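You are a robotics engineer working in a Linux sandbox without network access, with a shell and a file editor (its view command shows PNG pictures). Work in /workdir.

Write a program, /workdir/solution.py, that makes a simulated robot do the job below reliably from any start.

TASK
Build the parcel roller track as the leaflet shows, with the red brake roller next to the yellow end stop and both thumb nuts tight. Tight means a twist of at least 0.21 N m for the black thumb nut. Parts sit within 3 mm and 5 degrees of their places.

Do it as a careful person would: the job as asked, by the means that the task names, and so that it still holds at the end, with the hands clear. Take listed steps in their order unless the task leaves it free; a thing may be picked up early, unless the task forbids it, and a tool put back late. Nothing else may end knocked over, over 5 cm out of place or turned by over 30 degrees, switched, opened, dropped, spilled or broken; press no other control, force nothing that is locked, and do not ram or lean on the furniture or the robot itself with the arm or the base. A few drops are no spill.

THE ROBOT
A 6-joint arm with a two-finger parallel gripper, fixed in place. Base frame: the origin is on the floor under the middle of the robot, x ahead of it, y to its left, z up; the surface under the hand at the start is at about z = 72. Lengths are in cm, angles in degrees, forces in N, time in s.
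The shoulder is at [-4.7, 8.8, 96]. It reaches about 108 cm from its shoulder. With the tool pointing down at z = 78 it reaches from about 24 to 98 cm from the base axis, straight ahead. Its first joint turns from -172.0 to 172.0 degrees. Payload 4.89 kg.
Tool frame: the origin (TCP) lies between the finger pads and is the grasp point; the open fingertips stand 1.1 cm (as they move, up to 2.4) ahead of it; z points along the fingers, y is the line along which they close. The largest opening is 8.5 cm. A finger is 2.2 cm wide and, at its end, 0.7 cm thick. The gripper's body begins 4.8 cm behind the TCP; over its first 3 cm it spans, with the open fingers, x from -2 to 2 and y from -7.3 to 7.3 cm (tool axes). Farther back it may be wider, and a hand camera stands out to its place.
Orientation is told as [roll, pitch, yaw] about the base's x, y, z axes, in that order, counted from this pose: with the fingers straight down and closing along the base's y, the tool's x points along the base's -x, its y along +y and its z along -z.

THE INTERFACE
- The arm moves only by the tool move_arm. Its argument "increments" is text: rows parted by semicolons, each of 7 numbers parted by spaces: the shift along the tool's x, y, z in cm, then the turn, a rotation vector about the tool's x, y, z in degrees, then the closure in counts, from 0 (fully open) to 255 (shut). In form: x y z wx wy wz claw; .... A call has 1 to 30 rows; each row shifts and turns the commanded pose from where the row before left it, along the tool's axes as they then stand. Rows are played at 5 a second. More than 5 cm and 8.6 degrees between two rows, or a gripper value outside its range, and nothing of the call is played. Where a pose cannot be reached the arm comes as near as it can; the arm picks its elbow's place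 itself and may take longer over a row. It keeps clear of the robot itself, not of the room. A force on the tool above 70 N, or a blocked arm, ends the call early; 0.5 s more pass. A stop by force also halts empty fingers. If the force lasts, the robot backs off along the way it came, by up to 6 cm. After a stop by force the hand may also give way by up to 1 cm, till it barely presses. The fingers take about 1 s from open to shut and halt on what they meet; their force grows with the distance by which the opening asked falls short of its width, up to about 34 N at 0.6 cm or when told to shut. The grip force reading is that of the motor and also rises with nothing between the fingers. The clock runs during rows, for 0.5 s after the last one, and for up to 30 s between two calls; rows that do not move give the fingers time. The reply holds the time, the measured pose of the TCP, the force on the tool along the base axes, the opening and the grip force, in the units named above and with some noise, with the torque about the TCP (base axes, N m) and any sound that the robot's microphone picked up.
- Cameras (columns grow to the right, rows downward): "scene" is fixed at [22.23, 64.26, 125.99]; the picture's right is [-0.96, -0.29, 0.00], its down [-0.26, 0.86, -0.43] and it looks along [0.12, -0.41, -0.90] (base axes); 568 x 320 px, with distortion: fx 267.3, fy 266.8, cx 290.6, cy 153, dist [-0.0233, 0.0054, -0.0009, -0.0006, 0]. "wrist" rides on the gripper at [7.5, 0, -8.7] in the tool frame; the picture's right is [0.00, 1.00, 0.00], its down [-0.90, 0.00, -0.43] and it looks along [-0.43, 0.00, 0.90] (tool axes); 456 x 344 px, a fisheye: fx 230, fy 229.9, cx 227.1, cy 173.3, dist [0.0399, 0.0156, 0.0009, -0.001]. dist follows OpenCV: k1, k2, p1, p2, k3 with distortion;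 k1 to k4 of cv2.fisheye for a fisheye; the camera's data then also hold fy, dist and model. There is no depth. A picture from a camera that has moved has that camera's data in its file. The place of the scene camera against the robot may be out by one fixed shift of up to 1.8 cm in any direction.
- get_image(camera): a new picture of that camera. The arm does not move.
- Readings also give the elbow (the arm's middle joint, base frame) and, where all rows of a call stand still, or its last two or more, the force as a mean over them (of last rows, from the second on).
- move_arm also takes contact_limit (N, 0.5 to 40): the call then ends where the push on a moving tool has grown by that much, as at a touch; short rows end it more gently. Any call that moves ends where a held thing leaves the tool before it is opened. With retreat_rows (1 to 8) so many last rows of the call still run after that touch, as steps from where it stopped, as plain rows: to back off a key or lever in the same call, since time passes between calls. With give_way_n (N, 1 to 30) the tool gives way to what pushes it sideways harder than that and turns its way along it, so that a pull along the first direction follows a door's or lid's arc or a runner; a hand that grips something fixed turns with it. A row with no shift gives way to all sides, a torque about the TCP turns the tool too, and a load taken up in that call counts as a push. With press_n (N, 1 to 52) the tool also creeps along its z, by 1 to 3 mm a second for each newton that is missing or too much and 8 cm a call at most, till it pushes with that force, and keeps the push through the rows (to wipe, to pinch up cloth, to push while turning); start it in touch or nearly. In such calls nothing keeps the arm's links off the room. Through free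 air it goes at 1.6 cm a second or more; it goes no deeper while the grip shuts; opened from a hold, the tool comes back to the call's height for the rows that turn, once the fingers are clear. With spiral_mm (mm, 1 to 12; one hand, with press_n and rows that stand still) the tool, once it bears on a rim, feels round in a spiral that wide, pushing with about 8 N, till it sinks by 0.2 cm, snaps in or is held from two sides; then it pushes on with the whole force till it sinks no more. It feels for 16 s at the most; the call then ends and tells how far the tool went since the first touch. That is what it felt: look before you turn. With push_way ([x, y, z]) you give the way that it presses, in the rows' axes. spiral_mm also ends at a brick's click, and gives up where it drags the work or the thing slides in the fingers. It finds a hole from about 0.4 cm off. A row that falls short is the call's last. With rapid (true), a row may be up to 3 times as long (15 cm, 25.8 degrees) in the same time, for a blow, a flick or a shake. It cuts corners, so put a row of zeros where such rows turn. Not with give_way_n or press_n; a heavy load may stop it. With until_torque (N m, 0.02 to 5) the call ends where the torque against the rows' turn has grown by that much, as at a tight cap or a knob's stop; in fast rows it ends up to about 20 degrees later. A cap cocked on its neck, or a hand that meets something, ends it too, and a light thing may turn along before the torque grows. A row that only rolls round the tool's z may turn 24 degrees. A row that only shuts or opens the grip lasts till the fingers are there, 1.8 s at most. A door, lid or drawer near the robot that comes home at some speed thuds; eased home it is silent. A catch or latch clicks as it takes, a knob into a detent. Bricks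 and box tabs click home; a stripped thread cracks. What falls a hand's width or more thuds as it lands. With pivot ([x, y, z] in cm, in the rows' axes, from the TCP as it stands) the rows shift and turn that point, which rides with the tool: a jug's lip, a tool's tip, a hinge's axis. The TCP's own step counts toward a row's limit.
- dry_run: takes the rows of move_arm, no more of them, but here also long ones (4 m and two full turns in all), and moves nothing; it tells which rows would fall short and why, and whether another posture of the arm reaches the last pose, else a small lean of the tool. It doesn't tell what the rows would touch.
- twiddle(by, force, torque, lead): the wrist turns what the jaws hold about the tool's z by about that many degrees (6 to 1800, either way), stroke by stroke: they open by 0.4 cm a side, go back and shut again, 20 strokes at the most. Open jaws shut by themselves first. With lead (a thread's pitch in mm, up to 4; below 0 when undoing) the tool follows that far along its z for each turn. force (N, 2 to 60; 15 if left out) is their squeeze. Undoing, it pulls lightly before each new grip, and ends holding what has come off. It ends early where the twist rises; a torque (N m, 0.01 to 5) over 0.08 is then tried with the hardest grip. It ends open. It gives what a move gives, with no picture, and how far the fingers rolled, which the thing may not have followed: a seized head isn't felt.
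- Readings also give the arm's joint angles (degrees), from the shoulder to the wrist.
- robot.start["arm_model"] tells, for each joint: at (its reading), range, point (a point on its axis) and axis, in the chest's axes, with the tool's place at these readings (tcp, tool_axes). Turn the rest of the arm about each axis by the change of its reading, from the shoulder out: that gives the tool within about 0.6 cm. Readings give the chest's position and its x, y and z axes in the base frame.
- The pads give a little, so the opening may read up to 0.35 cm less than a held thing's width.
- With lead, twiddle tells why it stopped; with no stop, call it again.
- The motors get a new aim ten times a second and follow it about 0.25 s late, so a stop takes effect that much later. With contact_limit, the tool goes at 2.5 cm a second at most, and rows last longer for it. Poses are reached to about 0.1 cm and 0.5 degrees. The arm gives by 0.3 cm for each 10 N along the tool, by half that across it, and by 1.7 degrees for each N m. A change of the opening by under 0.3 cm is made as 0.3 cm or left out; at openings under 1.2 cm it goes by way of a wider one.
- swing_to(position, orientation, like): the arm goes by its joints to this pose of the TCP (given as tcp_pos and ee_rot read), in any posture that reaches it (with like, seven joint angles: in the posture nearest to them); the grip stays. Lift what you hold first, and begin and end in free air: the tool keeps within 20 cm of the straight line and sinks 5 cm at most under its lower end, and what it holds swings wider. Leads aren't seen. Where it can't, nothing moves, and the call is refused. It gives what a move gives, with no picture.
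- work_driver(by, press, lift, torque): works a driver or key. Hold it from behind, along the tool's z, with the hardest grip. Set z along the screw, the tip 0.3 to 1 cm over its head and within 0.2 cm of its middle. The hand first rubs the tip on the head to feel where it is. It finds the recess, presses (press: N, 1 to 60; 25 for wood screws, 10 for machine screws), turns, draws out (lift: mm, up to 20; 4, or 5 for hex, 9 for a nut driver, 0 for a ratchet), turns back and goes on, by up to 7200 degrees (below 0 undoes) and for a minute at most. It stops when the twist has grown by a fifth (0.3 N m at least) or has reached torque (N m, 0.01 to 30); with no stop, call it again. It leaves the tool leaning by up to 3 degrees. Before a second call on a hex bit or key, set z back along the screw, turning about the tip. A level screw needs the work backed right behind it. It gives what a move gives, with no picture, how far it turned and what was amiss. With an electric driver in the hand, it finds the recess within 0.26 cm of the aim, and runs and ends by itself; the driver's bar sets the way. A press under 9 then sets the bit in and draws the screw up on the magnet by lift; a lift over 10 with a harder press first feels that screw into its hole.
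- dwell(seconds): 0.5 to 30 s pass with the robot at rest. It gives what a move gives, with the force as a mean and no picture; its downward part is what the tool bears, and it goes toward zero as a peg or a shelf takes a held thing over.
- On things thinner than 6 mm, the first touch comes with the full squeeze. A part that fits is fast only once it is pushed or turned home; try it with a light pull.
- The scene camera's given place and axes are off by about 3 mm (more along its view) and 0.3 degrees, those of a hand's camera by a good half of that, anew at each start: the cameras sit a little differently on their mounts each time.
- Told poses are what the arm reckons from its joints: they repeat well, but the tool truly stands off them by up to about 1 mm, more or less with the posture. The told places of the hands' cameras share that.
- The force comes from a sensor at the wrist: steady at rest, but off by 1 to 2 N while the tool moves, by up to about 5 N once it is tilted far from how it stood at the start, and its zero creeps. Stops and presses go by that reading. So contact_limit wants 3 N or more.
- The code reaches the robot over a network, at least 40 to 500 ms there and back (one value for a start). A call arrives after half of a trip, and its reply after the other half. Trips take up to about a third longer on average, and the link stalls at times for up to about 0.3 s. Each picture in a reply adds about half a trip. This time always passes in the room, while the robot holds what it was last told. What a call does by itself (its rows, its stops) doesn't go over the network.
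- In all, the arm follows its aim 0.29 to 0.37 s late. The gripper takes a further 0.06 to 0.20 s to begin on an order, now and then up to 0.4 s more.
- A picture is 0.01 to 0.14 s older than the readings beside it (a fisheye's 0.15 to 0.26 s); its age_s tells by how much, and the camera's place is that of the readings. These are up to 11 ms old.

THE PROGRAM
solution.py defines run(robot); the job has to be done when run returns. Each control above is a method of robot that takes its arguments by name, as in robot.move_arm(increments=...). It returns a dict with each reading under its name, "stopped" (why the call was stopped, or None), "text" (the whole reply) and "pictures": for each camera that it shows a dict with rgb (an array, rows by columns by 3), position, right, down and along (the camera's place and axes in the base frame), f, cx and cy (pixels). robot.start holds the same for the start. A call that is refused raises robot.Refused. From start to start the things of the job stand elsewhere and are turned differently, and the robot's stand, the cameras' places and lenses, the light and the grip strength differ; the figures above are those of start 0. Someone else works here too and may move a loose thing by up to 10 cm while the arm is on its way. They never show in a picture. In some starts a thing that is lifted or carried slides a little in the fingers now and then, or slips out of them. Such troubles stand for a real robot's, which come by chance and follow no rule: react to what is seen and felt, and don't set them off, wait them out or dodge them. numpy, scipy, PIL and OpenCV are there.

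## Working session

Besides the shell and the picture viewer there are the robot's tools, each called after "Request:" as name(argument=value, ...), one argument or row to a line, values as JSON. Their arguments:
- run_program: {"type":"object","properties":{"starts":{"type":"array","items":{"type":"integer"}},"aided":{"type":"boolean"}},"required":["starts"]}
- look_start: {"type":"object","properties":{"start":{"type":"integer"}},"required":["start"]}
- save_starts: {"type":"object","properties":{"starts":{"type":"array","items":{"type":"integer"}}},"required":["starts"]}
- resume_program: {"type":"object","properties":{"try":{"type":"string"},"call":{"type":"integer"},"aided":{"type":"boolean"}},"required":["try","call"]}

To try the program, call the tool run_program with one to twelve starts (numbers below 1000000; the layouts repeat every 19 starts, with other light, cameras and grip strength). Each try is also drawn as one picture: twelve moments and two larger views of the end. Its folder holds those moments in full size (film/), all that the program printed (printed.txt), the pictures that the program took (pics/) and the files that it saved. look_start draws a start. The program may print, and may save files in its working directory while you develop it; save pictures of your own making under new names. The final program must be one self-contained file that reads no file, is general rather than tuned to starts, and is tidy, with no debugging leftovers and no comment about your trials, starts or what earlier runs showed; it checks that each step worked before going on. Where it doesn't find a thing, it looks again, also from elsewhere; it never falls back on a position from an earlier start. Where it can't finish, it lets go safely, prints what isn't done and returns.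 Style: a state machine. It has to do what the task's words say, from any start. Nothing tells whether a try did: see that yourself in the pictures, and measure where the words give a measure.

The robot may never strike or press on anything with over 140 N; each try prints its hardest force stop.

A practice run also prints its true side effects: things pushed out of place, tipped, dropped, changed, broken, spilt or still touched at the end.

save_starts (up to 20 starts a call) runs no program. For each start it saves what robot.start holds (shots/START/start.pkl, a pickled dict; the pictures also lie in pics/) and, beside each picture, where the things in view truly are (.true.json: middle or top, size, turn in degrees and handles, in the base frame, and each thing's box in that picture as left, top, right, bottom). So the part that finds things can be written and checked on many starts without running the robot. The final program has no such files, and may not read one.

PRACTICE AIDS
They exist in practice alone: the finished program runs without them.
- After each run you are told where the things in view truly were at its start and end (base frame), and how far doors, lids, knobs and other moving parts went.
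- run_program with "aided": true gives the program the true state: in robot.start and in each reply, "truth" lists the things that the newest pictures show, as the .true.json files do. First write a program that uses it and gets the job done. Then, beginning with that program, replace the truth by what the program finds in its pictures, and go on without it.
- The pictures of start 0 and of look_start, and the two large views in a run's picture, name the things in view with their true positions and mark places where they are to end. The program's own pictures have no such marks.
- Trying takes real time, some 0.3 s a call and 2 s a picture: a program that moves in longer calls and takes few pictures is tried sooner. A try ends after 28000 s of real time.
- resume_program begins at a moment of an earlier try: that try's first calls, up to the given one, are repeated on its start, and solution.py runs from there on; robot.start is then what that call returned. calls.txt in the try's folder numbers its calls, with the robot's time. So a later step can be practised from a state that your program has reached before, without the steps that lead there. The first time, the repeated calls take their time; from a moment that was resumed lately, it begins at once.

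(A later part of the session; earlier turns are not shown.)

```bash
cd /workdir && wc -l src/*.py && cat build.sh && cat src/a_head.py src/b_view.py
```

```text
  101 src/a_head.py
  203 src/b_view.py
  297 src/c_fit.py
  190 src/d_find.py
  137 src/e_arm.py
   72 src/e_grasp.py
  492 src/f_task.py
 1492 total
#!/bin/sh
cd /workdir
if [ "$1" = final ]; then cat src/[a-f]_*.py > solution.py; else cat src/[a-f]_*.py dev/wrap.py $2 > solution.py; fi
python3 -m py_compile solution.py && wc -l solution.py
"""Builds the parcel roller track: four steel rollers, the red brake roller, the end stop, two thumb nuts.

The parts are found by fitting their shapes to the edges in the wrist camera's pictures.
Lengths are in cm, angles in degrees, forces in N.
"""
from collections import Counter, namedtuple
from enum import Enum
from itertools import product

import cv2
import numpy as np
from scipy.spatial.transform import Rotation

X, Y, Z = np.eye(3)
TOOL_DOWN = np.diag([-1.0, 1.0, -1.0])
BENCH_Z = 72.0

# The frame: origin on the bench under its middle, x towards the end stop.
RAIL_END, RAIL_IN, RAIL_OUT, RAIL_TOP = 16.0, 8.2, 8.7, 5.0
SLOTS = (-13.2, -8.0, -2.8, 2.4, 7.6)
SLOT_FLOOR, SLOT_HALF, SLOT_MOUTH = 3.4, 0.47, 0.74
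SHELF_START, PLATE_TOP = 11.8, 1.0
STUD_X, STUD_Y, STUD_TOP, STUD_RADIUS = 13.9, 5.0, 9.6, 0.4

# The loose parts: origin in the middle, y along a roller or the stop, z along a hole.
ROLLER_RADIUS, ROLLER_HALF, CAP_RADIUS, CAP_END, AXLE_RADIUS, AXLE_END = 1.6, 7.6, 1.3, 7.9, 0.38, 9.47
STOP_HALF, HOLE_RADIUS = np.array([1.5, 7.8, 1.4]), 0.45
STOP_PLACE = np.array([STUD_X, 0.0, RAIL_TOP + STOP_HALF[2]])
NUT_RADIUS, NUT_HALF, NUT_CHAMFER, BORE_RADIUS = 1.42, 0.8, 0.1, 0.39
STEEL_ROLLER, BRAKE_ROLLER, END_STOP, THUMB_NUT = "steel roller", "red brake roller", "end stop", "thumb nut"

# Ratings of how well a shape matches the pictures.
DOUBTFUL, LIKELY, SURE = 0.35, 0.5, 0.65


# ---------------------------------------------------------------- geometry

def unit(v):
    return v / (np.linalg.norm(v, axis=-1, keepdims=True) + 1e-12)


def wrap(angle, period=360.0):
    return (angle + period / 2) % period - period / 2


def turn(axis, degrees):
    return Rotation.from_rotvec(unit(np.asarray(axis, float)) * degrees, degrees=True).as_matrix()


def heading(v):
    return float(np.degrees(np.arctan2(v[1], v[0])))


def angle_between(a, b):
    return float(np.degrees(np.arccos(np.clip(unit(a) @ unit(b), -1, 1))))


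class Pose(namedtuple("Pose", "p R")):
    """A place and the axes (columns of R) of a thing."""

    @staticmethod
    def upright(p, yaw=0.0):
        return Pose(np.array(p, float), turn(Z, yaw))

    @staticmethod
    def tool(p, yaw, pitch=0.0, roll=0.0):
        R = Rotation.from_euler("xyz", [roll, pitch, yaw], degrees=True).as_matrix()
        return Pose(np.array(p, float), R @ TOOL_DOWN)

    @property
    def yaw(self):
        return heading(self.R[:, 0])

    def tool_angles(self):
        return Rotation.from_matrix(self.R @ TOOL_DOWN).as_euler("xyz", degrees=True)

    def to_world(self, points):
        return np.asarray(points, float) @ self.R.T + self.p

    def to_local(self, points):
        return (np.asarray(points, float) - self.p) @ self.R

    def __matmul__(self, other):
        return Pose(self.to_world(other.p), self.R @ other.R)

    def inverse(self):
        return Pose(-self.p @ self.R, self.R.T)

    def shifted(self, by):
        return Pose(self.p + by, self.R)

    def at_height(self, z):
        return Pose(np.array([self.p[0], self.p[1], z]), self.R)

    def backed(self, by):
        return self.shifted(-by * self.R[:, 2])

    def angle_to(self, other):
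        return float(np.degrees(Rotation.from_matrix(self.R.T @ other.R).magnitude()))


# ---------------------------------------------------------------- pictures

# Outline of one finger with its links in the wrist picture, at three openings:
# pixels to the side of and below the picture's centre, at a focal length of 230.
FINGER_OPENINGS = (0.0, 4.5, 8.5)
FINGER_OUTLINES = np.array([
    [(0, 19), (0, 50), (0, 95), (0, 180), (230, 180), (195, 145), (65, 67), (28, 60), (25, 30), (13, 19)],
    [(41, 21), (40, 52), (48, 95), (48, 180), (230, 180), (220, 160), (130, 66), (78, 62), (67, 32), (54, 21)],
    [(81, 29), (76, 57), (94, 109), (60, 180), (240, 180), (230, 150), (185, 79), (130, 76), (113, 42), (95, 29)],
], float)
PALM_ROW = 130


class View:
    """A picture with its camera. `mount` corrects the camera's place and axes, `white` its colour cast."""

    def __init__(self, picture, opening=None, mount=None, white=None):
        self.rgb = np.asarray(picture["rgb"], np.float32)
        self.focal = np.array([picture["f"], picture.get("fy", picture["f"])], float)
        self.centre = np.array([picture["cx"], picture["cy"]], float)
        self.dist = np.array(list(picture.get("dist", [])) + [0.0] * 5, float)[:5]
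        self.fisheye = picture.get("model") == "fisheye"
        axes = np.array([picture["right"], picture["down"], picture["along"]], float)
        self.told_axes = Rotation.from_matrix(axes).as_matrix()
        self.told_eye = np.array(picture["position"], float)
        self.remount(np.zeros(6) if mount is None else mount)
        self.clear = self._clear_pixels(opening)
        smooth = cv2.GaussianBlur(self.rgb, (0, 0), 0.8)
        self.white = grey_tint(smooth[self.clear > 0]) if white is None else white
        self.colour = smooth / self.white
        edges = edge_field(smooth, 1.5, 0.04, rivals=2.5) * self.clear
        self.edge_parts = np.dstack([edges.real, edges.imag])

    def remount(self, mount):
        self.eye = self.told_eye + mount[:3] @ self.told_axes
        self.axes = Rotation.from_rotvec(mount[3:]).as_matrix().T @ self.told_axes

    def _clear_pixels(self, opening):
        """1 where the room is seen, 0 on the gripper, the picture's border and the lens's dark corners."""
        rows, cols = self.rgb.shape[:2]
        clear = np.zeros((rows, cols), np.uint8)
        clear[3:-3, 3:-3] = 1
        if opening is not None:
            scale = self.focal[0] / 230
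            outline = np.apply_along_axis(lambda v: np.interp(opening, FINGER_OPENINGS, v), 0, FINGER_OUTLINES)
            hand = np.zeros_like(clear)
            for side in (-1, 1):
                cv2.fillPoly(hand, [np.round(self.centre + scale * outline * [side, 1]).astype(np.int32)], 1)
            hand[int(self.centre[1] + scale * PALM_ROW):] = 1
            v, u = np.mgrid[:rows, :cols]
            hand[np.hypot(u - self.centre[0], v - self.centre[1]) > scale * 262] = 1
            clear[cv2.dilate(hand, np.ones((11, 11), np.uint8)) > 0] = 0
        return clear.astype(np.float32)

    def project(self, points):
        q = (points - self.eye) @ self.axes.T
        k = self.dist
        if self.fisheye:
            r = np.hypot(q[..., 0], q[..., 1]) + 1e-9
            t = np.arctan2(r, q[..., 2])
            t2 = t * t
            plane = q[..., :2] * (t * (1 + t2 * (k[0] + t2 * (k[1] + t2 * (k[2] + t2 * k[3])))) / r)[..., None]
        else:
            x, y = np.moveaxis(np.clip(q[..., :2] / np.maximum(q[..., 2:], 1e-3), -2.2, 2.2), -1, 0)
            r2 = x * x + y * y
            gain = 1 + r2 * (k[0] + r2 * (k[1] + r2 * k[4]))
            plane = np.stack([x * gain + 2 * k[2] * x * y + k[3] * (r2 + 2 * x * x),
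                              y * gain + 2 * k[3] * x * y + k[2] * (r2 + 2 * y * y)], -1)
        return self.centre + self.focal * plane

    @staticmethod
    def sample(image, pixels, method=cv2.INTER_LINEAR):
        grid = np.asarray(pixels, np.float32)
        flat = grid.reshape(-1, grid.shape[-2] if grid.ndim > 2 else 1, 2)
        values = cv2.remap(image, flat[..., 0], flat[..., 1], method)
        return values.reshape(grid.shape[:-1] + image.shape[2:])

    def sees(self, points):
        return self.sample(self.clear, self.project(points)) > 0.99

    def colours_at(self, points):
        """The colours at points in the room, and whether those are in sight."""
        pixels = self.project(points)
        return self.sample(self.colour, pixels), self.sample(self.clear, pixels) > 0.99

    def edges_at(self, points, directions, shifts):
        """How well (-1 to 1) edge samples lie on the picture's edges after each of the shifts."""
        along = unit(self.project(points + 0.01 * directions) - self.project(points)) @ [1, 1j]
        values = self.sample(self.edge_parts, self.project(points + shifts))
        return -(values[..., 0] * (along ** 2).real + values[..., 1] * (along ** 2).imag)


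def edge_field(colour, floor=2.0, floor_share=0.05, rivals=0.0):
    """Edges as complex numbers: their strength (0 to 1) and twice the angle of their normal.

    With `rivals`, stronger edges within so many pixels weaken an edge.
    """
    slope = cv2.Sobel(colour, -1, 1, 0, scale=1 / 8) + 1j * cv2.Sobel(colour, -1, 0, 1, scale=1 / 8)
    energy = (np.abs(slope) ** 2).sum(-1)
    if rivals:
        energy = energy + cv2.GaussianBlur(energy, (0, 0), rivals)
    return ((slope ** 2).sum(-1) / (energy + 3 * (floor + floor_share * colour.mean(-1)) ** 2)).astype(np.complex64)


def grey_tint(pixels):
    """The colour cast of the grey things among these pixels, as gains with a mean of 1."""
    gains = pixels / (pixels.mean(1, keepdims=True) + 1e-3)
    grey = (np.ptp(gains, axis=1) < 0.4) & (pixels.mean(1) >= np.median(pixels.mean(1)))
    return np.median(gains[grey], axis=0).astype(np.float32) if grey.sum() > 50 else np.ones(3, np.float32)


def ramp(value, low, high):
    return np.clip((value - low) / (high - low), 0, 1).astype(np.float32)


def shares(colour):
    return np.moveaxis(colour / (colour.sum(-1, keepdims=True) + 12), -1, 0)


def blue(colour):
    r, g, b = shares(colour)
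    return ramp(b - r, 0.13, 0.22) * ramp(b - g, 0.07, 0.13)


def bluish(colour):
    r, g, b = shares(colour)
    return ramp(b - r, 0.08, 0.15) * ramp(b - g, 0.04, 0.09)


def yellow(colour):
    r, g, b = shares(colour)
    return ramp(np.minimum(r, g) - b, 0.07, 0.12) * ramp((g - b) / (np.abs(r - b) + 1e-3), 0.57, 0.65)


def red(colour):
    r, g, b = shares(colour)
    return ramp(r - g, 0.17, 0.27) * ramp(b / (g + 1e-3), 0.55, 0.75)


def tinted(colour):
    return ramp(np.ptp(shares(colour), axis=0), 0.12, 0.22)


def level_grid(centre, z, radius, step):
    """Points of a level square; the first index runs along y, the second along x."""
    ticks = np.arange(-round(radius / step), round(radius / step) + 1) * step
    x, y = np.meshgrid(centre[0] + ticks, centre[1] + ticks)
    return np.stack([x, y, np.full_like(x, z)], -1)


def patch(x_range, y_range, step=0.5):
    xs, ys = (np.linspace(a, b, int(round((b - a) / step)) + 1) for a, b in (x_range, y_range))
    return np.stack(np.meshgrid(xs, ys), -1).reshape(-1, 2)


def both_sides(points):
    return np.vstack([points, -points])


def stencil(points, yaw, step):
    """A filter kernel that takes the mean over these level points, turned by yaw."""
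    cells = np.round(points @ turn(Z, yaw)[:2, :2].T / step).astype(int)
    half = np.abs(cells).max()
    kernel = np.zeros((2 * half + 1, 2 * half + 1), np.float32)
    np.add.at(kernel, (cells[:, 1] + half, cells[:, 0] + half), 1.0 / len(points))
    return kernel


def best_places(scores, grid, yaws, count, apart, yaw_apart=360.0, period=360.0):
    """The highest peaks of scores[yaw, y, x], as (score, pose)."""
    scores, found = scores.copy(), []
    for _ in range(count):
        k, i, j = np.unravel_index(scores.argmax(), scores.shape)
        if not np.isfinite(scores[k, i, j]):
            break
        found.append((float(scores[k, i, j]), Pose.upright(grid[i, j], yaws[k])))
        near = np.linalg.norm(grid - grid[i, j], axis=-1) < apart
        alike = np.abs(wrap(np.asarray(yaws) - yaws[k], period)) < yaw_apart
        scores[alike[:, None, None] & near] = -np.inf
    return found


def match(views, pattern, centre, radius, step, yaws):
    """Scores a pattern at all places and yaws round a centre, on the views as if seen from straight above.

    Its rows are (feature, height, level points, weight); for edges the weight's phase is twice their normal's angle.
    """
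    extent = radius + max(np.linalg.norm(points, axis=1).max() for _, _, points, _ in pattern)
    layers, scores = {}, 0
    for feature, height, points, weight in pattern:
        if (feature, height) not in layers:
            maps = [view.colours_at(level_grid(centre, centre[2] + height, extent, step)) for view in views]
            layers[feature, height] = (sum(feature(colours) * seen for colours, seen in maps)
                                       / np.maximum(sum(seen for _, seen in maps), 1))
        layer = layers[feature, height] * np.conj(weight)
        phases = np.exp(-2j * np.radians(yaws) * np.iscomplexobj(layer))
        scores = scores + np.array([cv2.filter2D((layer * phase).real.astype(np.float32), -1, stencil(points, yaw, step),
                                                 borderType=cv2.BORDER_CONSTANT) for yaw, phase in zip(yaws, phases)])
    grid = level_grid(centre, centre[2], extent, step)
    scores[:, np.linalg.norm(grid[..., :2] - centre[:2], axis=-1) > radius] = -np.inf
    return scores, grid
```

```bash
cd /workdir && cat src/c_fit.py
```

```text
# ---------------------------------------------------------------- shapes and their fit to a picture's edges

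def segment(a, b, spacing):
    """Samples of an edge: rows of point and direction."""
    a, b = np.array(a, float), np.array(b, float)
    count = max(1, int(round(np.linalg.norm(b - a) / spacing)))
    share = (np.arange(count)[:, None] + 0.5) / count
    return np.hstack([a + share * (b - a), np.tile(unit(b - a), (count, 1))])


def circle(centre, axis, radius, count, eye=None):
    """Samples of a circle; with an eye, of the arc of a cylinder's rim that faces it."""
    angles = np.arange(count)[:, None] * 2 * np.pi / count
    outward = np.cos(angles) * X + np.sin(angles) * np.cross(axis, X)
    samples = np.hstack([centre + radius * outward, np.cross(axis, outward)])
    if eye is None:
        return samples
    return samples[(unit(eye - samples[:, :3]) * outward).sum(1) > 0.15]


def cylinder_sides(a, b, radius, eye, spacing):
    """Samples of the two lines where a cylinder's outline runs for this eye."""
    axis = unit(b - a)
    sight = eye - a - axis * ((eye - a) @ axis)
    sine = min(radius / (np.linalg.norm(sight) + 1e-9), 0.99)
    offsets = [radius * (sine * unit(sight) + side * np.sqrt(1 - sine ** 2) * np.cross(axis, unit(sight)))
               for side in (-1, 1)]
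    return np.vstack([segment(a + o, b + o, spacing) for o in offsets])


def behind_boxes(points, eye, boxes, margin):
    """Which points are hidden from the eye by boxes (low and high corner), grown by a margin."""
    sight = eye - points
    sight = np.where(np.abs(sight) < 1e-9, 1e-9, sight)[:, None]
    low = (boxes[:, 0] - margin - points[:, None]) / sight
    high = (boxes[:, 1] + margin - points[:, None]) / sight
    enter, leave = np.minimum(low, high).max(-1), np.maximum(low, high).min(-1)
    return ((enter < leave) & (leave > 0) & (enter < 1)).any(1)


class FrameShape:
    colour = staticmethod(bluish)

    def __init__(self):
        edges, boxes = [], []
        for side in (-1, 1):
            for y, end in ((side * RAIL_IN, SHELF_START), (side * RAIL_OUT, RAIL_END)):
                marks = [-RAIL_END] + [x + d * SLOT_MOUTH for x in SLOTS for d in (-1, 1)] + [end]
                edges += [segment([a + 0.2, y, RAIL_TOP], [b - 0.2, y, RAIL_TOP], 0.7)
                          for a, b in zip(marks[::2], marks[1::2])]
                edges += [segment([x, y, 1.0], [x, y, RAIL_TOP - 0.2], 0.7) for x in (-RAIL_END, RAIL_END)]
                for x in SLOTS:
                    edges.append(segment([x - 0.2, y, SLOT_FLOOR], [x + 0.2, y, SLOT_FLOOR], 0.4))
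                    edges += [segment([x + d, y, SLOT_FLOOR + 0.3], [x + d, y, RAIL_TOP - 0.4], 0.3)
                              for d in (-SLOT_HALF, SLOT_HALF)]
            low, high = sorted((side * RAIL_IN, side * RAIL_OUT))
            marks = [-RAIL_END] + [x + d * SLOT_HALF for x in SLOTS for d in (-1, 1)] + [RAIL_END]
            edges += [segment([x, low, RAIL_TOP], [x, high, RAIL_TOP], 0.5)
                      for x in [-RAIL_END] + [x + d * SLOT_MOUTH for x in SLOTS for d in (-1, 1)]]
            boxes += [[[a, low, 0], [b, high, RAIL_TOP]] for a, b in zip(marks[::2], marks[1::2])]
            boxes.append([[-RAIL_END, low, 0], [RAIL_END, high, SLOT_FLOOR]])
            boxes.append([[STUD_X - STUD_RADIUS, side * STUD_Y - STUD_RADIUS, RAIL_TOP],
                          [STUD_X + STUD_RADIUS, side * STUD_Y + STUD_RADIUS, STUD_TOP]])
        for x, z in ((-15, PLATE_TOP), (-11, PLATE_TOP), (SHELF_START, RAIL_TOP), (RAIL_END, RAIL_TOP)):
            edges.append(segment([x, -7.9, z], [x, 7.9, z], 0.6))
        boxes += [[[-15, -RAIL_IN, 0], [-11, RAIL_IN, PLATE_TOP]], [[11, -RAIL_IN, 0], [15, RAIL_IN, PLATE_TOP]],
                  [[SHELF_START, -RAIL_OUT, RAIL_TOP - 0.7], [RAIL_END, RAIL_OUT, RAIL_TOP]]]
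        self.edges, self.boxes = np.vstack(edges), np.array(boxes, float)

    def outline(self, eye):
        return self.edges[~behind_boxes(self.edges[:, :3], eye, self.boxes, -0.03)]

    @staticmethod
    def zones(points):
        crosswise = (np.abs(points[:, 1]) < RAIL_IN - 0.1) | (np.abs(points[:, 0]) > RAIL_END - 0.1)
        return crosswise, ~crosswise


class RollerShape:
    colour = None
    half, waist, lowest, highest, search_widths = ROLLER_HALF, 7.4, 1.6, 7.8, (2.2, 1.6, 1.0)
    top = np.array([[x, y, 1.5] for x in (-0.5, 0, 0.5) for y in range(-6, 7)])
    boxes = np.array([[[-1.6, -CAP_END, -1.1], [1.6, CAP_END, 1.1]], [[-1.1, -CAP_END, -1.6], [1.1, CAP_END, 1.6]],
                      [[-0.4, -AXLE_END, -0.4], [0.4, AXLE_END, 0.4]]])

    @staticmethod
    def outline(eye):
        edges = [cylinder_sides(-7.3 * Y, 7.3 * Y, ROLLER_RADIUS, eye, 0.6)]
        for end in (-Y, Y):
            edges.append(circle(ROLLER_HALF * end, Y, ROLLER_RADIUS, 36, eye))
            if np.linalg.norm(eye - CAP_END * end) < 17:
                edges.append(circle(CAP_END * end, Y, CAP_RADIUS, 24, eye))
            axle = np.vstack([cylinder_sides((CAP_END + 0.2) * end, (AXLE_END - 0.15) * end, AXLE_RADIUS, eye, 0.25),
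                              circle(AXLE_END * end, Y, AXLE_RADIUS - 0.05, 12, eye)])
            edges.append(axle[~behind_boxes(axle[:, :3], eye, RollerShape.boxes[:2], 0.0)])
        return np.vstack(edges)

    @staticmethod
    def zones(points):
        x, y = points[:, 0], np.abs(points[:, 1])
        body, axles = y < RollerShape.waist, y > CAP_END + 0.1
        return body & (x < 0), body & (x >= 0), ~body & ~axles, axles


class StopShape:
    """The end stop with its holes upright, or tipped on its side."""
    colour = staticmethod(yellow)
    half, waist, lowest, highest, search_widths = STOP_HALF[1], 6.0, 1.4, 11.5, (2.0, 1.2)

    def __init__(self, tipped):
        self.tipped, self.size = tipped, STOP_HALF[::-1] if tipped else STOP_HALF
        self.top = np.array([[x, y, self.size[2]] for x in (-1, 1) for y in range(-7, 8)])
        self.boxes = np.array([[-self.size, self.size]])
        self.holes = np.vstack([circle([0, y, self.size[2]], Z, HOLE_RADIUS, 14) for y in (-STUD_Y, STUD_Y)])

    def outline(self, eye):
        edges = [] if self.tipped else [self.holes]
        for along in range(3):
            a, b = (along + 1) % 3, (along + 2) % 3
            for corner in np.array([(i, j) for i in (-1, 1) for j in (-1, 1)]):
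                if (corner * eye[[a, b]] > self.size[[a, b]]).any():
                    ends = np.zeros((2, 3))
                    ends[:, [a, b]] = corner * self.size[[a, b]]
                    ends[:, along] = np.array([-1, 1]) * (self.size[along] - 0.15)
                    edges.append(segment(*ends, 0.6 if along == 1 else 0.3))
        return np.vstack(edges)

    def zones(self, points):
        x, ends = points[:, 0], np.abs(points[:, 1]) > self.waist
        return ~ends & (x < 0), ~ends & (x >= 0), ends


class FrameWithStopShape(FrameShape):
    """The frame once the end stop is on it, whose edges outshine those of the shelf under it."""

    def __init__(self):
        super().__init__()
        self.edges = self.edges[(self.edges[:, 0] < SHELF_START - 0.1) | (np.abs(self.edges[:, 1]) > RAIL_IN - 0.1)]
        self.boxes = np.vstack([self.boxes, STOP.boxes + STOP_PLACE])

    @staticmethod
    def colour(colour):
        return np.maximum(bluish(colour), yellow(colour))

    def outline(self, eye):
        return np.vstack([super().outline(eye), STOP.outline(eye - STOP_PLACE) + np.r_[STOP_PLACE, 0, 0, 0]])


class NutShape:
    colour = None
    half, lowest, highest, search_widths = NUT_RADIUS, 0.8, 10.5, (1.0, 0.6)
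    top = circle(NUT_HALF * Z, Z, 0.9, 12)[:, :3]
    boxes = np.array([[[-1.42, -0.9, -NUT_HALF], [1.42, 0.9, NUT_HALF]], [[-0.9, -1.42, -NUT_HALF], [0.9, 1.42, NUT_HALF]]])

    @staticmethod
    def outline(eye):
        face = np.sign(eye[2]) * NUT_HALF * Z
        rim = face * (1 - NUT_CHAMFER / NUT_HALF)
        return np.vstack([circle(rim, Z, NUT_RADIUS, 32), circle(face, Z, BORE_RADIUS, 20),
                          circle(-rim, Z, NUT_RADIUS, 32, eye)])

    @staticmethod
    def zones(points):
        bore = np.hypot(points[:, 0], points[:, 1]) < 2 * BORE_RADIUS
        return bore, ~bore


class TippedNutShape(NutShape):
    """A thumb nut that stands on its rim, with its bore along x."""
    top = np.array([[x, y, 1.3] for x in (-0.4, 0.4) for y in (-0.5, 0, 0.5)])
    boxes = NutShape.boxes[..., ::-1]

    @staticmethod
    def outline(eye):
        eye, rim = eye[::-1], (NUT_HALF - NUT_CHAMFER) * Z
        edges = [cylinder_sides(-rim, rim, NUT_RADIUS, eye, 0.2)]
        if abs(eye[2]) > 0.2 * np.linalg.norm(eye):
            edges.append(NutShape.outline(eye))
        else:
            edges += [circle(side * NUT_HALF * Z, Z, NUT_RADIUS - NUT_CHAMFER, 32, eye) for side in (-1, 1)]
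        return np.vstack(edges)[:, [2, 1, 0, 5, 4, 3]]

    @staticmethod
    def zones(points):
        return points[:, 0] < -0.65, points[:, 0] > 0.65, np.abs(points[:, 0]) <= 0.65


ROLLER, NUT, TIPPED_NUT = RollerShape(), NutShape(), TippedNutShape()
STOP, TIPPED_STOP = StopShape(tipped=False), StopShape(tipped=True)
FRAME, FRAME_WITH_STOP = FrameShape(), FrameWithStopShape()

Fit = namedtuple("Fit", "pose support mount")
Edges = namedtuple("Edges", "points slopes offsets found aligned")


def visible_outline(view, shape, pose, others):
    """The shape's edge samples in the room that neither the gripper nor other things (shape, pose) hide."""
    outline = shape.outline(pose.to_local(view.eye))
    points, directions = pose.to_world(outline[:, :3]), outline[:, 3:] @ pose.R.T
    seen = view.sees(points) if len(points) else np.zeros(0, bool)
    for other, place in others:
        seen &= ~behind_boxes(place.to_local(points), place.to_local(view.eye), other.boxes, 0.08)
    return points[seen], directions[seen]


def find_edges(view, shape, pose, others, reach):
    """Looks across each edge sample, up to `reach` pixels away, for the picture's edge."""
    points, directions = visible_outline(view, shape, pose, others)
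    if not len(points):
        return Edges(points, points, np.zeros(0), np.zeros(0, bool), np.zeros(0, bool))
    pixels = view.project(points)
    along = unit(view.project(points + 0.01 * directions) - pixels)
    across = along[:, ::-1] * [-1, 1]
    slopes = np.stack([((view.project(points + 0.01 * axis) - pixels) * across).sum(1) for axis in (X, Y, Z)], 1) / 0.01
    steps = np.arange(-reach - 1, reach + 1.01, 0.5)
    lines = pixels[:, None] + steps[:, None] * across[:, None]
    profile = sum(view.sample(view.rgb, lines + k * along[:, None], cv2.INTER_CUBIC) for k in (-1, 0, 1)) / 3
    change = np.linalg.norm(profile[:, 2:] - profile[:, :-2], axis=2)
    strength = (change / (2.0 + 0.02 * profile[:, 1:-1].mean(2)))[:, 1:-1]
    peaks = (change[:, 1:-1] > change[:, :-2]) & (change[:, 1:-1] >= change[:, 2:]) & (strength > 1)
    if shape.colour is not None:
        tint = shape.colour(view.sample(view.colour, lines))
        peaks &= cv2.dilate(tint, np.ones((1, 9), np.uint8))[:, 2:-2] > 0.3
    rating = peaks * np.sqrt(strength) * np.exp(-(steps[2:-2] / reach) ** 2)
    best, rows = rating.argmax(1) + 1, np.arange(len(points))
    before, peak, after = (change[rows, best + k] for k in (-1, 0, 1))
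    offsets = steps[best + 1] + 0.25 * (before - after) / np.minimum(before - 2 * peak + after, -1e-6)
    field = view.sample(view.edge_parts, pixels + offsets[:, None] * across) @ [1, 1j]
    aligned = np.abs(np.angle(field * np.conj(across @ [1, 1j]) ** 2, deg=True)) < 50
    return Edges(points, slopes, offsets, rating.max(1) > 0, aligned)


LEVEL = (3.0, 3.0, 0.0, 0.0, 0.0, 10.0)
LEVEL_ANY_HEIGHT = (3.0, 3.0, 1.0, 0.0, 0.0, 10.0)
MOUNT_SPREAD = np.array([0.2, 0.2, 0.2, 0.004, 0.004, 0.004])


def fit_shape(views, shape, pose, spread, others=(), reaches=(5, 4, 3, 2, 2), mount=None):
    """Moves a shape till its outline lies on the pictures' edges.

    `spread` tells how far it may shift along and turn about its own axes (0: not at all).
    Given a `mount`, the camera's seat on the gripper is worked out as well.
    Of the outline's samples in sight, the share `support` ends on an edge.
    """
    spread = np.r_[spread[:3], np.radians(spread[3:]), MOUNT_SPREAD * (mount is not None)]
    moved = np.zeros(12)
    for reach in reaches:
        rows, offsets = [], []
        for view in views:
            edges = find_edges(view, shape, pose, others, reach)
            points, slopes = edges.points[edges.found], edges.slopes[edges.found]
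            rows.append(np.hstack([slopes @ pose.R, np.cross(points - pose.p, slopes) @ pose.R,
                                   -slopes @ view.axes.T, -np.cross(points - view.eye, slopes) @ view.axes.T]))
            offsets.append(edges.offsets[edges.found])
        rows, offsets = np.vstack(rows) * spread, np.concatenate(offsets)
        step = np.zeros(12)
        for width in np.geomspace(reach, 0.2 * reach, 6):
            weights = 1 / (1 + ((offsets - rows @ step) / width) ** 2) ** 2
            step = np.linalg.solve(rows.T @ (rows * weights[:, None]) + np.eye(12), rows.T @ (weights * offsets) - moved)
        moved += step
        step = step * spread
        pose = pose @ Pose(step[:3], Rotation.from_rotvec(step[3:6]).as_matrix())
        if mount is not None:
            mount = mount + step[6:]
            for view in views:
                view.remount(mount)
    final = [find_edges(view, shape, pose, others, 2) for view in views]
    hits = np.concatenate([edges.found & (np.abs(edges.offsets) < 0.8) for edges in final])
    return Fit(pose, float(hits.sum() / max(len(hits), 1)), mount)


def sharpness(views, shape, pose, others=()):
    """The mean strength of the pictures' edges along the outline."""
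    outlines = [(view, *visible_outline(view, shape, pose, others)) for view in views]
    values = [view.edges_at(points, directions, 0) for view, points, directions in outlines if len(points)]
    return sum(map(np.sum, values)) / (sum(map(len, values)) + 10)


def cap_contrast(view, pose):
    """0 to 1: whether the roller's near end shows the black cap beside the brighter tube."""
    eye = pose.to_local(view.eye)
    rings = [circle(y * np.sign(eye[1]) * Y, Y, radius, 24, eye)[:, :3] for y, radius in ((7.45, 1.6), (7.75, 1.45))]
    if not all(map(len, rings)):
        return 0.0
    tube, cap = (view.colours_at(pose.to_world(ring))[0].max(1).mean() + 1 for ring in rings)
    return ramp(tube / cap, 1.0, 1.8)


def best_fit(views, shape, poses, spread, others=(), reaches=(5, 4, 3, 2, 2)):
    """The best of the fits that begin at these poses."""
    def merit(fit):
        caps = np.mean([cap_contrast(view, fit.pose) for view in views]) if shape is ROLLER else 0
        return sharpness(views, shape, fit.pose, others) * (1 + caps)

    return max((fit_shape(views, shape, pose, spread, others, reaches) for pose in poses), key=merit)
```

```bash
cd /workdir && cat src/d_find.py
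```

```text
# ---------------------------------------------------------------- finding the things

Thing = namedtuple("Thing", "name shape pose rating")
STOP_ROLLS = [(0, 0.0)] + list(product((-40, -20, 20, 40), (0.0, 0.6, -0.6)))
ANY_POSE = {ROLLER: (1.0, 1.0, 1.0, 6.0, 0.0, 6.0),
            STOP: (1.0, 1.0, 1.0, 5.0, 8.0, 6.0), TIPPED_STOP: (1.0, 1.0, 1.0, 5.0, 8.0, 6.0),
            NUT: (1.0, 1.0, 1.0, 3.0, 3.0, 0.0), TIPPED_NUT: (1.0, 1.0, 1.0, 0.0, 3.0, 10.0)}


def frame_pattern(shapes_on):
    rails = both_sides(patch((-15.5, 15.5), (8.45, 8.45)))
    around = both_sides(np.vstack([patch((-14, 14), (12.5, 13.5), 1), patch((19, 20), (-8, 8), 1)]))
    pattern = [(blue, RAIL_TOP - 0.3, rails, 0.25), (blue, 2.5, rails, 0.15),
               (blue, 1.0, patch((-7, 6), (-3, 3), 1), -0.5), (blue, RAIL_TOP, around, -0.5)]
    if STOP in shapes_on:
        pattern.append((yellow, RAIL_TOP + 2 * STOP_HALF[2], patch((12.9, 14.9), (-7, 7)), 0.35))
    else:
        pattern.append((blue, RAIL_TOP, patch((12.3, 15.5), (-8, 8)), 0.35))
    if ROLLER not in shapes_on:
        pattern.append((blue, PLATE_TOP, patch((-14.5, -11.5), (-7, 7)), 0.25))
    return pattern


def guess_frame(views, centre, radius, step, count, filled=()):
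    """Likely poses of the frame, with these seats filled, by its colour, as (score, pose)."""
    yaws = np.arange(0, 360, 8 * step)
    scores, grid = match(views, frame_pattern([seat.shape for seat in filled]), centre, radius, step, yaws)
    return best_places(scores, grid, yaws, count, 4 * step, 30)


def roller_guesses(view, centre, radius):
    body = patch((-1, 1), (-7, 7), 0.25)
    pattern = [(edge_field, 0, both_sides(patch((1.65, 1.65), (-7, 7), 0.25)), 0.25), (edge_field, 0, body, 0.2),
               (edge_field, 0, both_sides(patch((-1.25, 1.25), (7.4, 7.9), 0.25)), -0.4),
               (edge_field, 0, both_sides(patch((-0.5, 0.5), (8.4, 9.2), 0.25)), 0.15),
               (tinted, 0, body, -0.3), (red, 0, body, 0.4)]
    yaws = np.arange(0, 180, 5)
    scores, grid = match([view], pattern, centre + 3.5 * Z, radius, 0.25, yaws)
    return [pose for _, pose in best_places(scores, grid, yaws, 12, 2.0, 20, 180)]


def stop_guesses(view, centre, radius):
    around = both_sides(np.vstack([patch((2.8, 3.3), (-8, 8)), patch((-2, 2), (9.5, 10))]))
    pattern = [(yellow, 0, patch((-1.25, 1.25), (-7.5, 7.5), 0.25), 1.0), (yellow, 0, around, -1.0)]
    yaws = np.arange(0, 180, 4)
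    scores, grid = match([view], pattern, centre + 3.5 * Z, radius, 0.25, yaws)
    return [pose for score, pose in best_places(scores, grid, yaws, 3, 6.0) if score > 0.3]


def nut_guesses(view, centre, radius):
    normals = np.exp(1j * np.linspace(0, np.pi, 10, endpoint=False))
    pattern = [(edge_field, NUT_HALF, both_sides(np.outer([0.3, 0.45, 1.35, 1.55], [n.real, n.imag])), 0.1 * n * n)
               for n in normals]
    pattern.append((tinted, NUT_HALF, NUT.top[:, :2], -0.3))
    return [pose for height in (1.5, 7.0)
            for _, pose in best_places(*match([view], pattern, centre + height * Z, radius, 0.15, [0.0]), [0.0], 5, 2.0)]


def outlines(views, shape, pose):
    """For each view: edge samples and their directions in the room, and their places along the shape."""
    local = [shape.outline(pose.to_local(view.eye)) for view in views]
    return [(view, pose.to_world(rows[:, :3]), rows[:, 3:] @ pose.R.T, rows[:, 1]) for view, rows in zip(views, local)]


def shift_grid(point, eye, width, heights):
    """Shifts that take a point to all these heights along the line of sight, and up to `width` aside."""
    ticks = np.arange(-width, width + 0.1, 0.2)
    shifts = np.stack(np.meshgrid(ticks, ticks, heights - point[2]), -1).reshape(-1, 3)
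    shifts[:, :2] += shifts[:, 2:] * (point - eye)[:2] / (point - eye)[2]
    return shifts


def place_whole(views, shape, pose, eye, width, heights):
    """Shifts a small thing to where its outline matches best."""
    shifts = shift_grid(pose.p, eye, width, heights)
    scores = sum(view.edges_at(points, directions, shifts[:, None]).mean(1)
                 for view, points, directions, _ in outlines(views, shape, pose))
    return pose.shifted(shifts[scores.argmax()])


def place_ends(views, shape, pose, eye, width, heights):
    """Looks for the two ends of a long thing, and takes the pair that matches best at its length."""
    seen = outlines(views, shape, pose)
    ends, moves, scores = pose.to_world([-shape.half * Y, shape.half * Y]), [], []
    for side, end in zip((-1, 1), ends):
        shifts = shift_grid(end, eye, width, heights)
        score = sum(view.edges_at(points[side * y > shape.waist], directions[side * y > shape.waist], shifts[:, None]).mean(1)
                    for view, points, directions, y in seen) / len(views)
        best = np.argsort(-score)[:200]
        moves.append(shifts[best])
        scores.append(score[best])
    lengths = np.linalg.norm(ends[1] + moves[1] - (ends[0] + moves[0])[:, None], axis=-1)
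    total = scores[0][:, None] + scores[1] - np.maximum(np.abs(lengths - 2 * shape.half) - 0.15, 0)
    i, j = np.unravel_index(np.argsort(-total, axis=None)[:600], total.shape)
    total = total[i, j]
    for view, points, directions, y in seen:
        middle = np.abs(y) < shape.waist
        share = 0.5 + y[middle, None] / (2 * shape.half)
        shifts = moves[0][i, None] * (1 - share) + moves[1][j, None] * share
        total += view.edges_at(points[middle], directions[middle], shifts).mean(1) / len(views)
    a, b = ends[0] + moves[0][i[total.argmax()]], ends[1] + moves[1][j[total.argmax()]]
    across = unit(np.cross(b - a, Z))
    return Pose((a + b) / 2, np.stack([across, unit(b - a), np.cross(across, unit(b - a))], 1))


def rate(views, shape, pose, others=()):
    """0 to 1: the share of the outline that lies on edges, in each of the shape's zones alike."""
    edges = [find_edges(view, shape, pose, others, 2) for view in views]
    hits = np.concatenate([e.found & e.aligned & (np.abs(e.offsets) < 0.9) for e in edges])
    zones = shape.zones(pose.to_local(np.vstack([e.points for e in edges])))
    return float(np.prod([(hits[zone].sum() + 1.0) / (zone.sum() + 3) for zone in zones]) ** (1 / len(zones)))


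def tint_of(views, shape, pose, feature):
    """The mean of a colour feature over the thing's top."""
    maps = [view.colours_at(pose.to_world(shape.top)) for view in views]
    return sum(feature(colours)[seen].sum() for colours, seen in maps) / max(sum(seen.sum() for _, seen in maps), 1)


def identify(views, shape, pose, others=()):
    """Names the thing by its colour, and rates it."""
    rating = rate(views, shape, pose, others)
    if isinstance(shape, StopShape):
        return Thing(END_STOP, shape, pose, rating * min(1.0, 1.5 * tint_of(views, shape, pose, yellow)))
    if shape is ROLLER and tint_of(views, shape, pose, red) > 0.4:
        return Thing(BRAKE_ROLLER, shape, pose, rating)
    rating *= min(1.0, 1.05 - tint_of(views, shape, pose, tinted))
    return Thing(STEEL_ROLLER if shape is ROLLER else THUMB_NUT, shape, pose, rating)


def overlap(shape, a, b):
    """Whether two things of one shape would lie in each other at these poses."""
    offset = np.abs(a.to_local(b.p))
    return np.hypot(offset[0], offset[2]) < 1.85 * shape.boxes[0, 1, ::2].max() and offset[1] < 1.7 * shape.half


def hole_contrast(views, pose):
    """How much the places of the stop's holes on its upper face differ from what is round them."""
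    contrasts = [0.0]
    for view, y in product(views, (-STUD_Y, STUD_Y)):
        rings = np.vstack([circle([0, y, STOP_HALF[2]], Z, radius, 12)[:, :3] for radius in (0.2, 0.9)])
        colours, seen = view.colours_at(pose.to_world(rings))
        face = np.median(colours[12:], axis=0)
        if seen.all():
            contrasts.append(np.linalg.norm(colours[:12] - face, axis=1).mean() / (np.linalg.norm(face) + 1))
    return np.mean(contrasts[1:] or contrasts)


def settle(views, shape, pose, eye, width, heights):
    """Finds a thing's shape and pose from a guess that lies on the right line of sight from `eye`."""
    def trimmed(shape, pose):
        return shape, fit_shape(views, shape, pose, ANY_POSE[shape], reaches=(3, 2, 2)).pose

    if shape is ROLLER:
        return trimmed(ROLLER, place_ends(views, ROLLER, pose, eye, width, heights))
    if isinstance(shape, StopShape):
        pose = place_ends(views, shape, pose, eye, width, heights)
        rolled = [Pose(pose.p - depth * Z, pose.R @ turn(Y, roll)) for roll, depth in STOP_ROLLS]
        pose = best_fit(views, TIPPED_STOP, rolled, ANY_POSE[shape]).pose
        return trimmed(STOP if hole_contrast(views, pose) > 0.12 else TIPPED_STOP, pose)
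    lies = [trimmed(NUT, place_whole(views, NUT, Pose.upright(pose.p), eye, width, heights))]
    low = heights[np.abs(heights - BENCH_Z - NUT_RADIUS - 0.2) < 0.65]
    if len(low) and rate(views, *lies[0]) < SURE:
        on_rim = [place_whole(views, TIPPED_NUT, Pose.upright(pose.p, yaw), eye, width, low) for yaw in range(0, 180, 15)]
        lies.append(trimmed(TIPPED_NUT, max(on_rim, key=lambda pose: sharpness(views, TIPPED_NUT, pose))))
    return max(lies, key=lambda lie: sharpness(views, *lie))


def find_things(views, shape, centre, radius, known=()):
    """The things of a shape round a point of the bench, apart from the known ones (shape, pose)."""
    guesses = {ROLLER: roller_guesses, STOP: stop_guesses, NUT: nut_guesses}[shape]
    heights = centre[2] + np.arange(shape.lowest, shape.highest, 0.35)
    things = []
    for view in views:
        for pose in guesses(view, centre, radius):
            if any(t.rating > SURE and np.linalg.norm(view.project(t.pose.p) - view.project(pose.p)) < 10 for t in things):
                continue
            for width in shape.search_widths:
                things.append(identify(views, *settle(views, shape, pose, view.eye, width, heights)))
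                pose = things[-1].pose
                if not 0.6 * DOUBTFUL < things[-1].rating < SURE:
                    break
    kept, taken = [], [pose for other, pose in known if other is shape]
    for thing in sorted(things, key=lambda t: -t.rating):
        if thing.rating > DOUBTFUL and not any(overlap(shape, pose, thing.pose) for pose in taken):
            kept.append(thing)
            taken.append(thing.pose)
    return kept
```

```bash
cd /workdir && cat src/e_arm.py src/e_grasp.py
```

```text
# ---------------------------------------------------------------- the arm

FULL_OPENING = 8.5
ELBOW, LAST_JOINT = 3, 6


class Arm:
    """Moves the tool to poses in the base frame and keeps track of the pose last commanded."""

    def __init__(self, robot):
        self.robot = robot
        self.reading = robot.start
        self.aim = self.pose
        self.claw = self.counts(self.opening)
        model = robot.start["arm_model"]
        self.chest = Pose(np.array(robot.start["chest position"], float), np.array(robot.start["chest axes"], float).T)
        self.joint_zero, self.joint_range = np.array(model["at"], float), np.array(model["range"], float)
        self.joint_points, self.joint_axes = np.array(model["point"], float), np.array(model["axis"], float)
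        self.tool_zero = Pose(np.array(model["tcp"], float), Rotation.from_matrix(np.array(model["tool_axes"]).T).as_matrix())

    @property
    def pose(self):
        roll, pitch, yaw = self.reading["ee_rot"]
        return Pose.tool(self.reading["tcp_pos"], yaw, pitch, roll)

    @property
    def opening(self):
        return float(self.reading["width"])

    @property
    def joints(self):
        return np.array(self.reading["joint angles"], float)

    @staticmethod
    def counts(opening):
        return int(np.clip(round(255 * (1 - opening / FULL_OPENING)), 0, 255))

    def bearing(self, point):
        """The first joint's angle with the tool over this point."""
        offset = point - self.chest.to_world(self.joint_points[0])
        sideways = abs((self.tool_zero.p - self.joint_points[0]) @ self.joint_axes[1])
        return heading(offset) - np.degrees(np.arcsin(min(sideways / max(np.hypot(*offset[:2]), 1e-6), 1)))

    def forward(self, joints):
        """The tool's pose and its Jacobian (per degree)."""
        link, points, axes = self.chest, [], []
        for point, axis, change in zip(self.joint_points, self.joint_axes, joints - self.joint_zero):
            points.append(link.to_world(point))
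            axes.append(link.R @ axis)
            R = turn(axis, change)
            link = link @ Pose(point - R @ point, R)
        tool = link @ self.tool_zero
        return tool, np.hstack([np.radians(np.cross(axes, tool.p - np.array(points))), axes]).T

    def reaches(self, pose, elbow_margin=16.0):
        """Whether the arm gets there with its elbow still bent by so much."""
        joints = self.joint_zero.copy()
        joints[0] = self.bearing(pose.p)
        joints[LAST_JOINT] = wrap(joints[0] - pose.tool_angles()[2])
        low, high = self.joint_range.T.copy()
        low[ELBOW] = elbow_margin
        for _ in range(40):
            tool, jacobian = self.forward(joints)
            miss = np.r_[pose.p - tool.p, Rotation.from_matrix(pose.R @ tool.R.T).as_rotvec(degrees=True)]
            if np.abs(miss).max() < 0.03:
                return True
            step = jacobian.T @ np.linalg.solve(jacobian @ jacobian.T + 1e-4 * np.eye(6), miss)
            joints = np.clip(joints + step / max(1, np.abs(step).max() / 20), low, high)
        return False

    def _rows(self, targets, step):
        """Rows along straight lines; the hand turns the way round that keeps its last joint in range."""
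        rows, pose = [], self.aim
        angles = pose.tool_angles()
        told_yaw = self.joints[0] - self.joints[LAST_JOINT]
        angles[2] = told_yaw + wrap(angles[2] - told_yaw)
        for target in targets:
            start, goal = pose.p, target.tool_angles()
            goal[2] = self.bearing(target.p) + wrap(goal[2] - self.bearing(target.p))
            count = int(max(1, np.ceil(np.linalg.norm(target.p - start) / step), np.ceil(np.abs(goal - angles).sum() / 8)))
            for share in np.arange(1, count + 1) / count:
                roll, pitch, yaw = angles + share * (goal - angles)
                following = Pose.tool(start + share * (target.p - start), yaw, pitch, roll)
                change = pose.inverse() @ following
                rows.append(np.r_[change.p, Rotation.from_matrix(change.R).as_rotvec(degrees=True)])
                pose = following
            angles = goal
        return rows

    def play(self, rows, **options):
        """Plays rows with the present grip; returns why the arm stopped early, or None."""
        for first in range(0, len(rows), 30):
            text = "; ".join(" ".join(f"{v:.4f}" for v in row) + f" {self.claw}" for row in rows[first:first + 30])
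            self.reading = self.robot.move_arm(increments=text, **options)
            if self.reading["stopped"]:
                return self.reading["stopped"]
        return None

    def resync(self):
        self.aim = self.pose

    def move(self, *targets, step=4.0, rest=2, **options):
        """Goes through the poses; returns why the arm stopped early, or None."""
        stopped = self.play(self._rows(targets, step) + [np.zeros(6)] * rest, **options)
        self.aim = targets[-1]
        if stopped or (rest and (np.abs(self.aim.to_local(self.pose.p)).max() > 0.12 or self.aim.angle_to(self.pose) > 0.63)):
            self.resync()
        return stopped

    def align(self, target):
        """Goes to a near pose and trims away what the readings still show of an error."""
        goal = target
        for _ in range(4):
            stopped = self.move(goal, step=1.5)
            shift = target.p - self.pose.p
            twist = Rotation.from_matrix(target.R @ self.pose.R.T).as_rotvec(degrees=True)
            shift, twist = shift * (np.abs(shift) > [0.055, 0.055, 0.3]), twist * (np.abs(twist) > 0.31)
            if stopped or not (shift.any() or twist.any()):
                break
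            goal = Pose(self.aim.p + 0.8 * shift, Rotation.from_rotvec(0.8 * twist, degrees=True).as_matrix() @ self.aim.R)
        return stopped

    def grip(self, opening):
        self.claw = self.counts(opening)
        self.play([np.zeros(6)])

    def press(self, force, **options):
        """Pushes on along the fingers with this force."""
        stopped = self.play([np.zeros(6)] * 12, press_n=force, **options)
        self.resync()
        return stopped

    def twiddle(self, **options):
        self.reading = self.robot.twiddle(**options)
        self.claw = self.counts(self.opening)
        self.resync()
        return self.reading["stopped"]
# ---------------------------------------------------------------- grasps

# width: as the gripper reads it; holds: how far behind the part's middle the TCP may be;
# over_studs: the height of its middle when carried over the studs; let_go: how far over its seat it may be let go;
# slack: how far from its seat (x, y, z of the frame) it may be seen and count as seated.
Handling = namedtuple("Handling", "width holds over_studs let_go slack")
HANDLING = {ROLLER: Handling(3.12, (0.8, 1.4, 1.85), 12.8, 1.0, (0.3, 0.25, 0.4)),
            STOP: Handling(3.0, (1.3, 1.9), 12.2, 0.5, (0.6, 0.6, 0.4)),
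            TIPPED_STOP: Handling(2.8, (2.3,), 12.2, None, None),
            NUT: Handling(2.84, (1.75,), 11.6, 1.1, (0.8, 0.8, 1.3))}
Grasp = namedtuple("Grasp", "pose opening")

FINGERTIP = 2.3
# A finger seen from its side: along the tool's z, and outward from its pad.
FINGER_PROFILE = [(FINGERTIP, 0.0), (FINGERTIP, 0.4), (FINGERTIP, 0.75), (1.5, 0.85), (0.7, 0.95), (-0.2, 1.1), (-1.0, 1.2),
                  (-1.1, 2.2), (-1.1, 3.2), (-2.0, 3.6), (-3.0, 4.0), (-4.0, 4.5), (-4.8, 5.0)]
CAMERA_POINTS = list(product((6.0, 7.5, 9.5), (-2.5, 0.0, 2.5), (-8.2,)))
PART_IN_HAND = (turn(Z, 90) @ TOOL_DOWN).T


class FeltShape:
    """Whatever stopped the fingertips, in the tool's axes of that moment."""
    boxes = np.array([[[-1.1, 1.9, FINGERTIP], [1.1, 3.1, FINGERTIP + 3]], [[-1.1, -3.1, FINGERTIP], [1.1, -1.9, FINGERTIP + 3]]])


def hand_points(opening):
    return np.array([(x, side * (opening / 2 + outward), z) for x in (-1.1, -0.4, 0.4, 1.1) for side in (-1, 1)
                     for z, outward in FINGER_PROFILE] + CAMERA_POINTS)


def clearance(points, obstacles):
    """The least distance of the points from the obstacles (shape, pose); below 0 inside one."""
    least = np.inf
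    for shape, pose in obstacles:
        local = pose.to_local(points)[:, None]
        beyond = np.maximum(shape.boxes[:, 0] - local, local - shape.boxes[:, 1])
        least = min(least, (np.linalg.norm(np.maximum(beyond, 0), axis=-1) + np.minimum(beyond.max(-1), 0)).min())
    return least


def rated_grasps(thing, bearing, obstacles, bench_z):
    """Grasps of a thing, the best first: those that keep the hand clear, then the plainest."""
    shape, holds = thing.shape, HANDLING[thing.shape].holds
    if shape is NUT:
        yaws, shifts = [(bearing + 10 + by, abs(by) / 120) for by in (0, -25, 25, -50, 50, -75, 75)], (0,)
    else:
        yaws, shifts = [(bearing + wrap(thing.pose.yaw + 90 - bearing, 180), 0.0)], (0, -1.3, 1.3, -2.6, 2.6, -4, 4)
    rolls = (0, -10, 10, -20, 20, -30, 30) if shape is ROLLER else (0,)
    hands = {opening: hand_points(opening) for opening in (4.6, 3.9)}
    rated = []
    for (yaw, yaw_cost), lean, roll in product(yaws, (0, 8, 14, 20, 26), rolls):
        R = thing.pose.R @ turn(Z, yaw - thing.pose.yaw) @ TOOL_DOWN @ turn(X, roll) @ turn(Y, -lean)
        for shift, hold, opening in product(shifts, holds, hands):
            pose = Pose(thing.pose.p + shift * thing.pose.R[:, 1], R).backed(hold + 0.02 * lean)
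            points = pose.to_world(hands[opening])
            room = min(clearance(points, obstacles), points[:, 2].min() - bench_z + 0.15)
            cost = (yaw_cost + lean / 20 + abs(roll) / 30 + abs(shift) / 4 + hold - holds[0] + 0.5 * (4.6 - opening)
                    + 8 * max(0.25 - room, 0))
            rated.append((cost, Grasp(pose, opening)))
            if cost == 0:
                yield rated.pop()[1]
    for _, grasp in sorted(rated, key=lambda item: item[0]):
        yield grasp


def squeezed(tool, part):
    """A part's pose in the hand once the pads have centred it and set it straight."""
    local = tool.inverse() @ part
    up = local.R[:, 2]
    return Pose(local.p * [1, 0, 1], turn(Y, np.degrees(np.arctan2(-up[0], -up[2]))) @ PART_IN_HAND)
```

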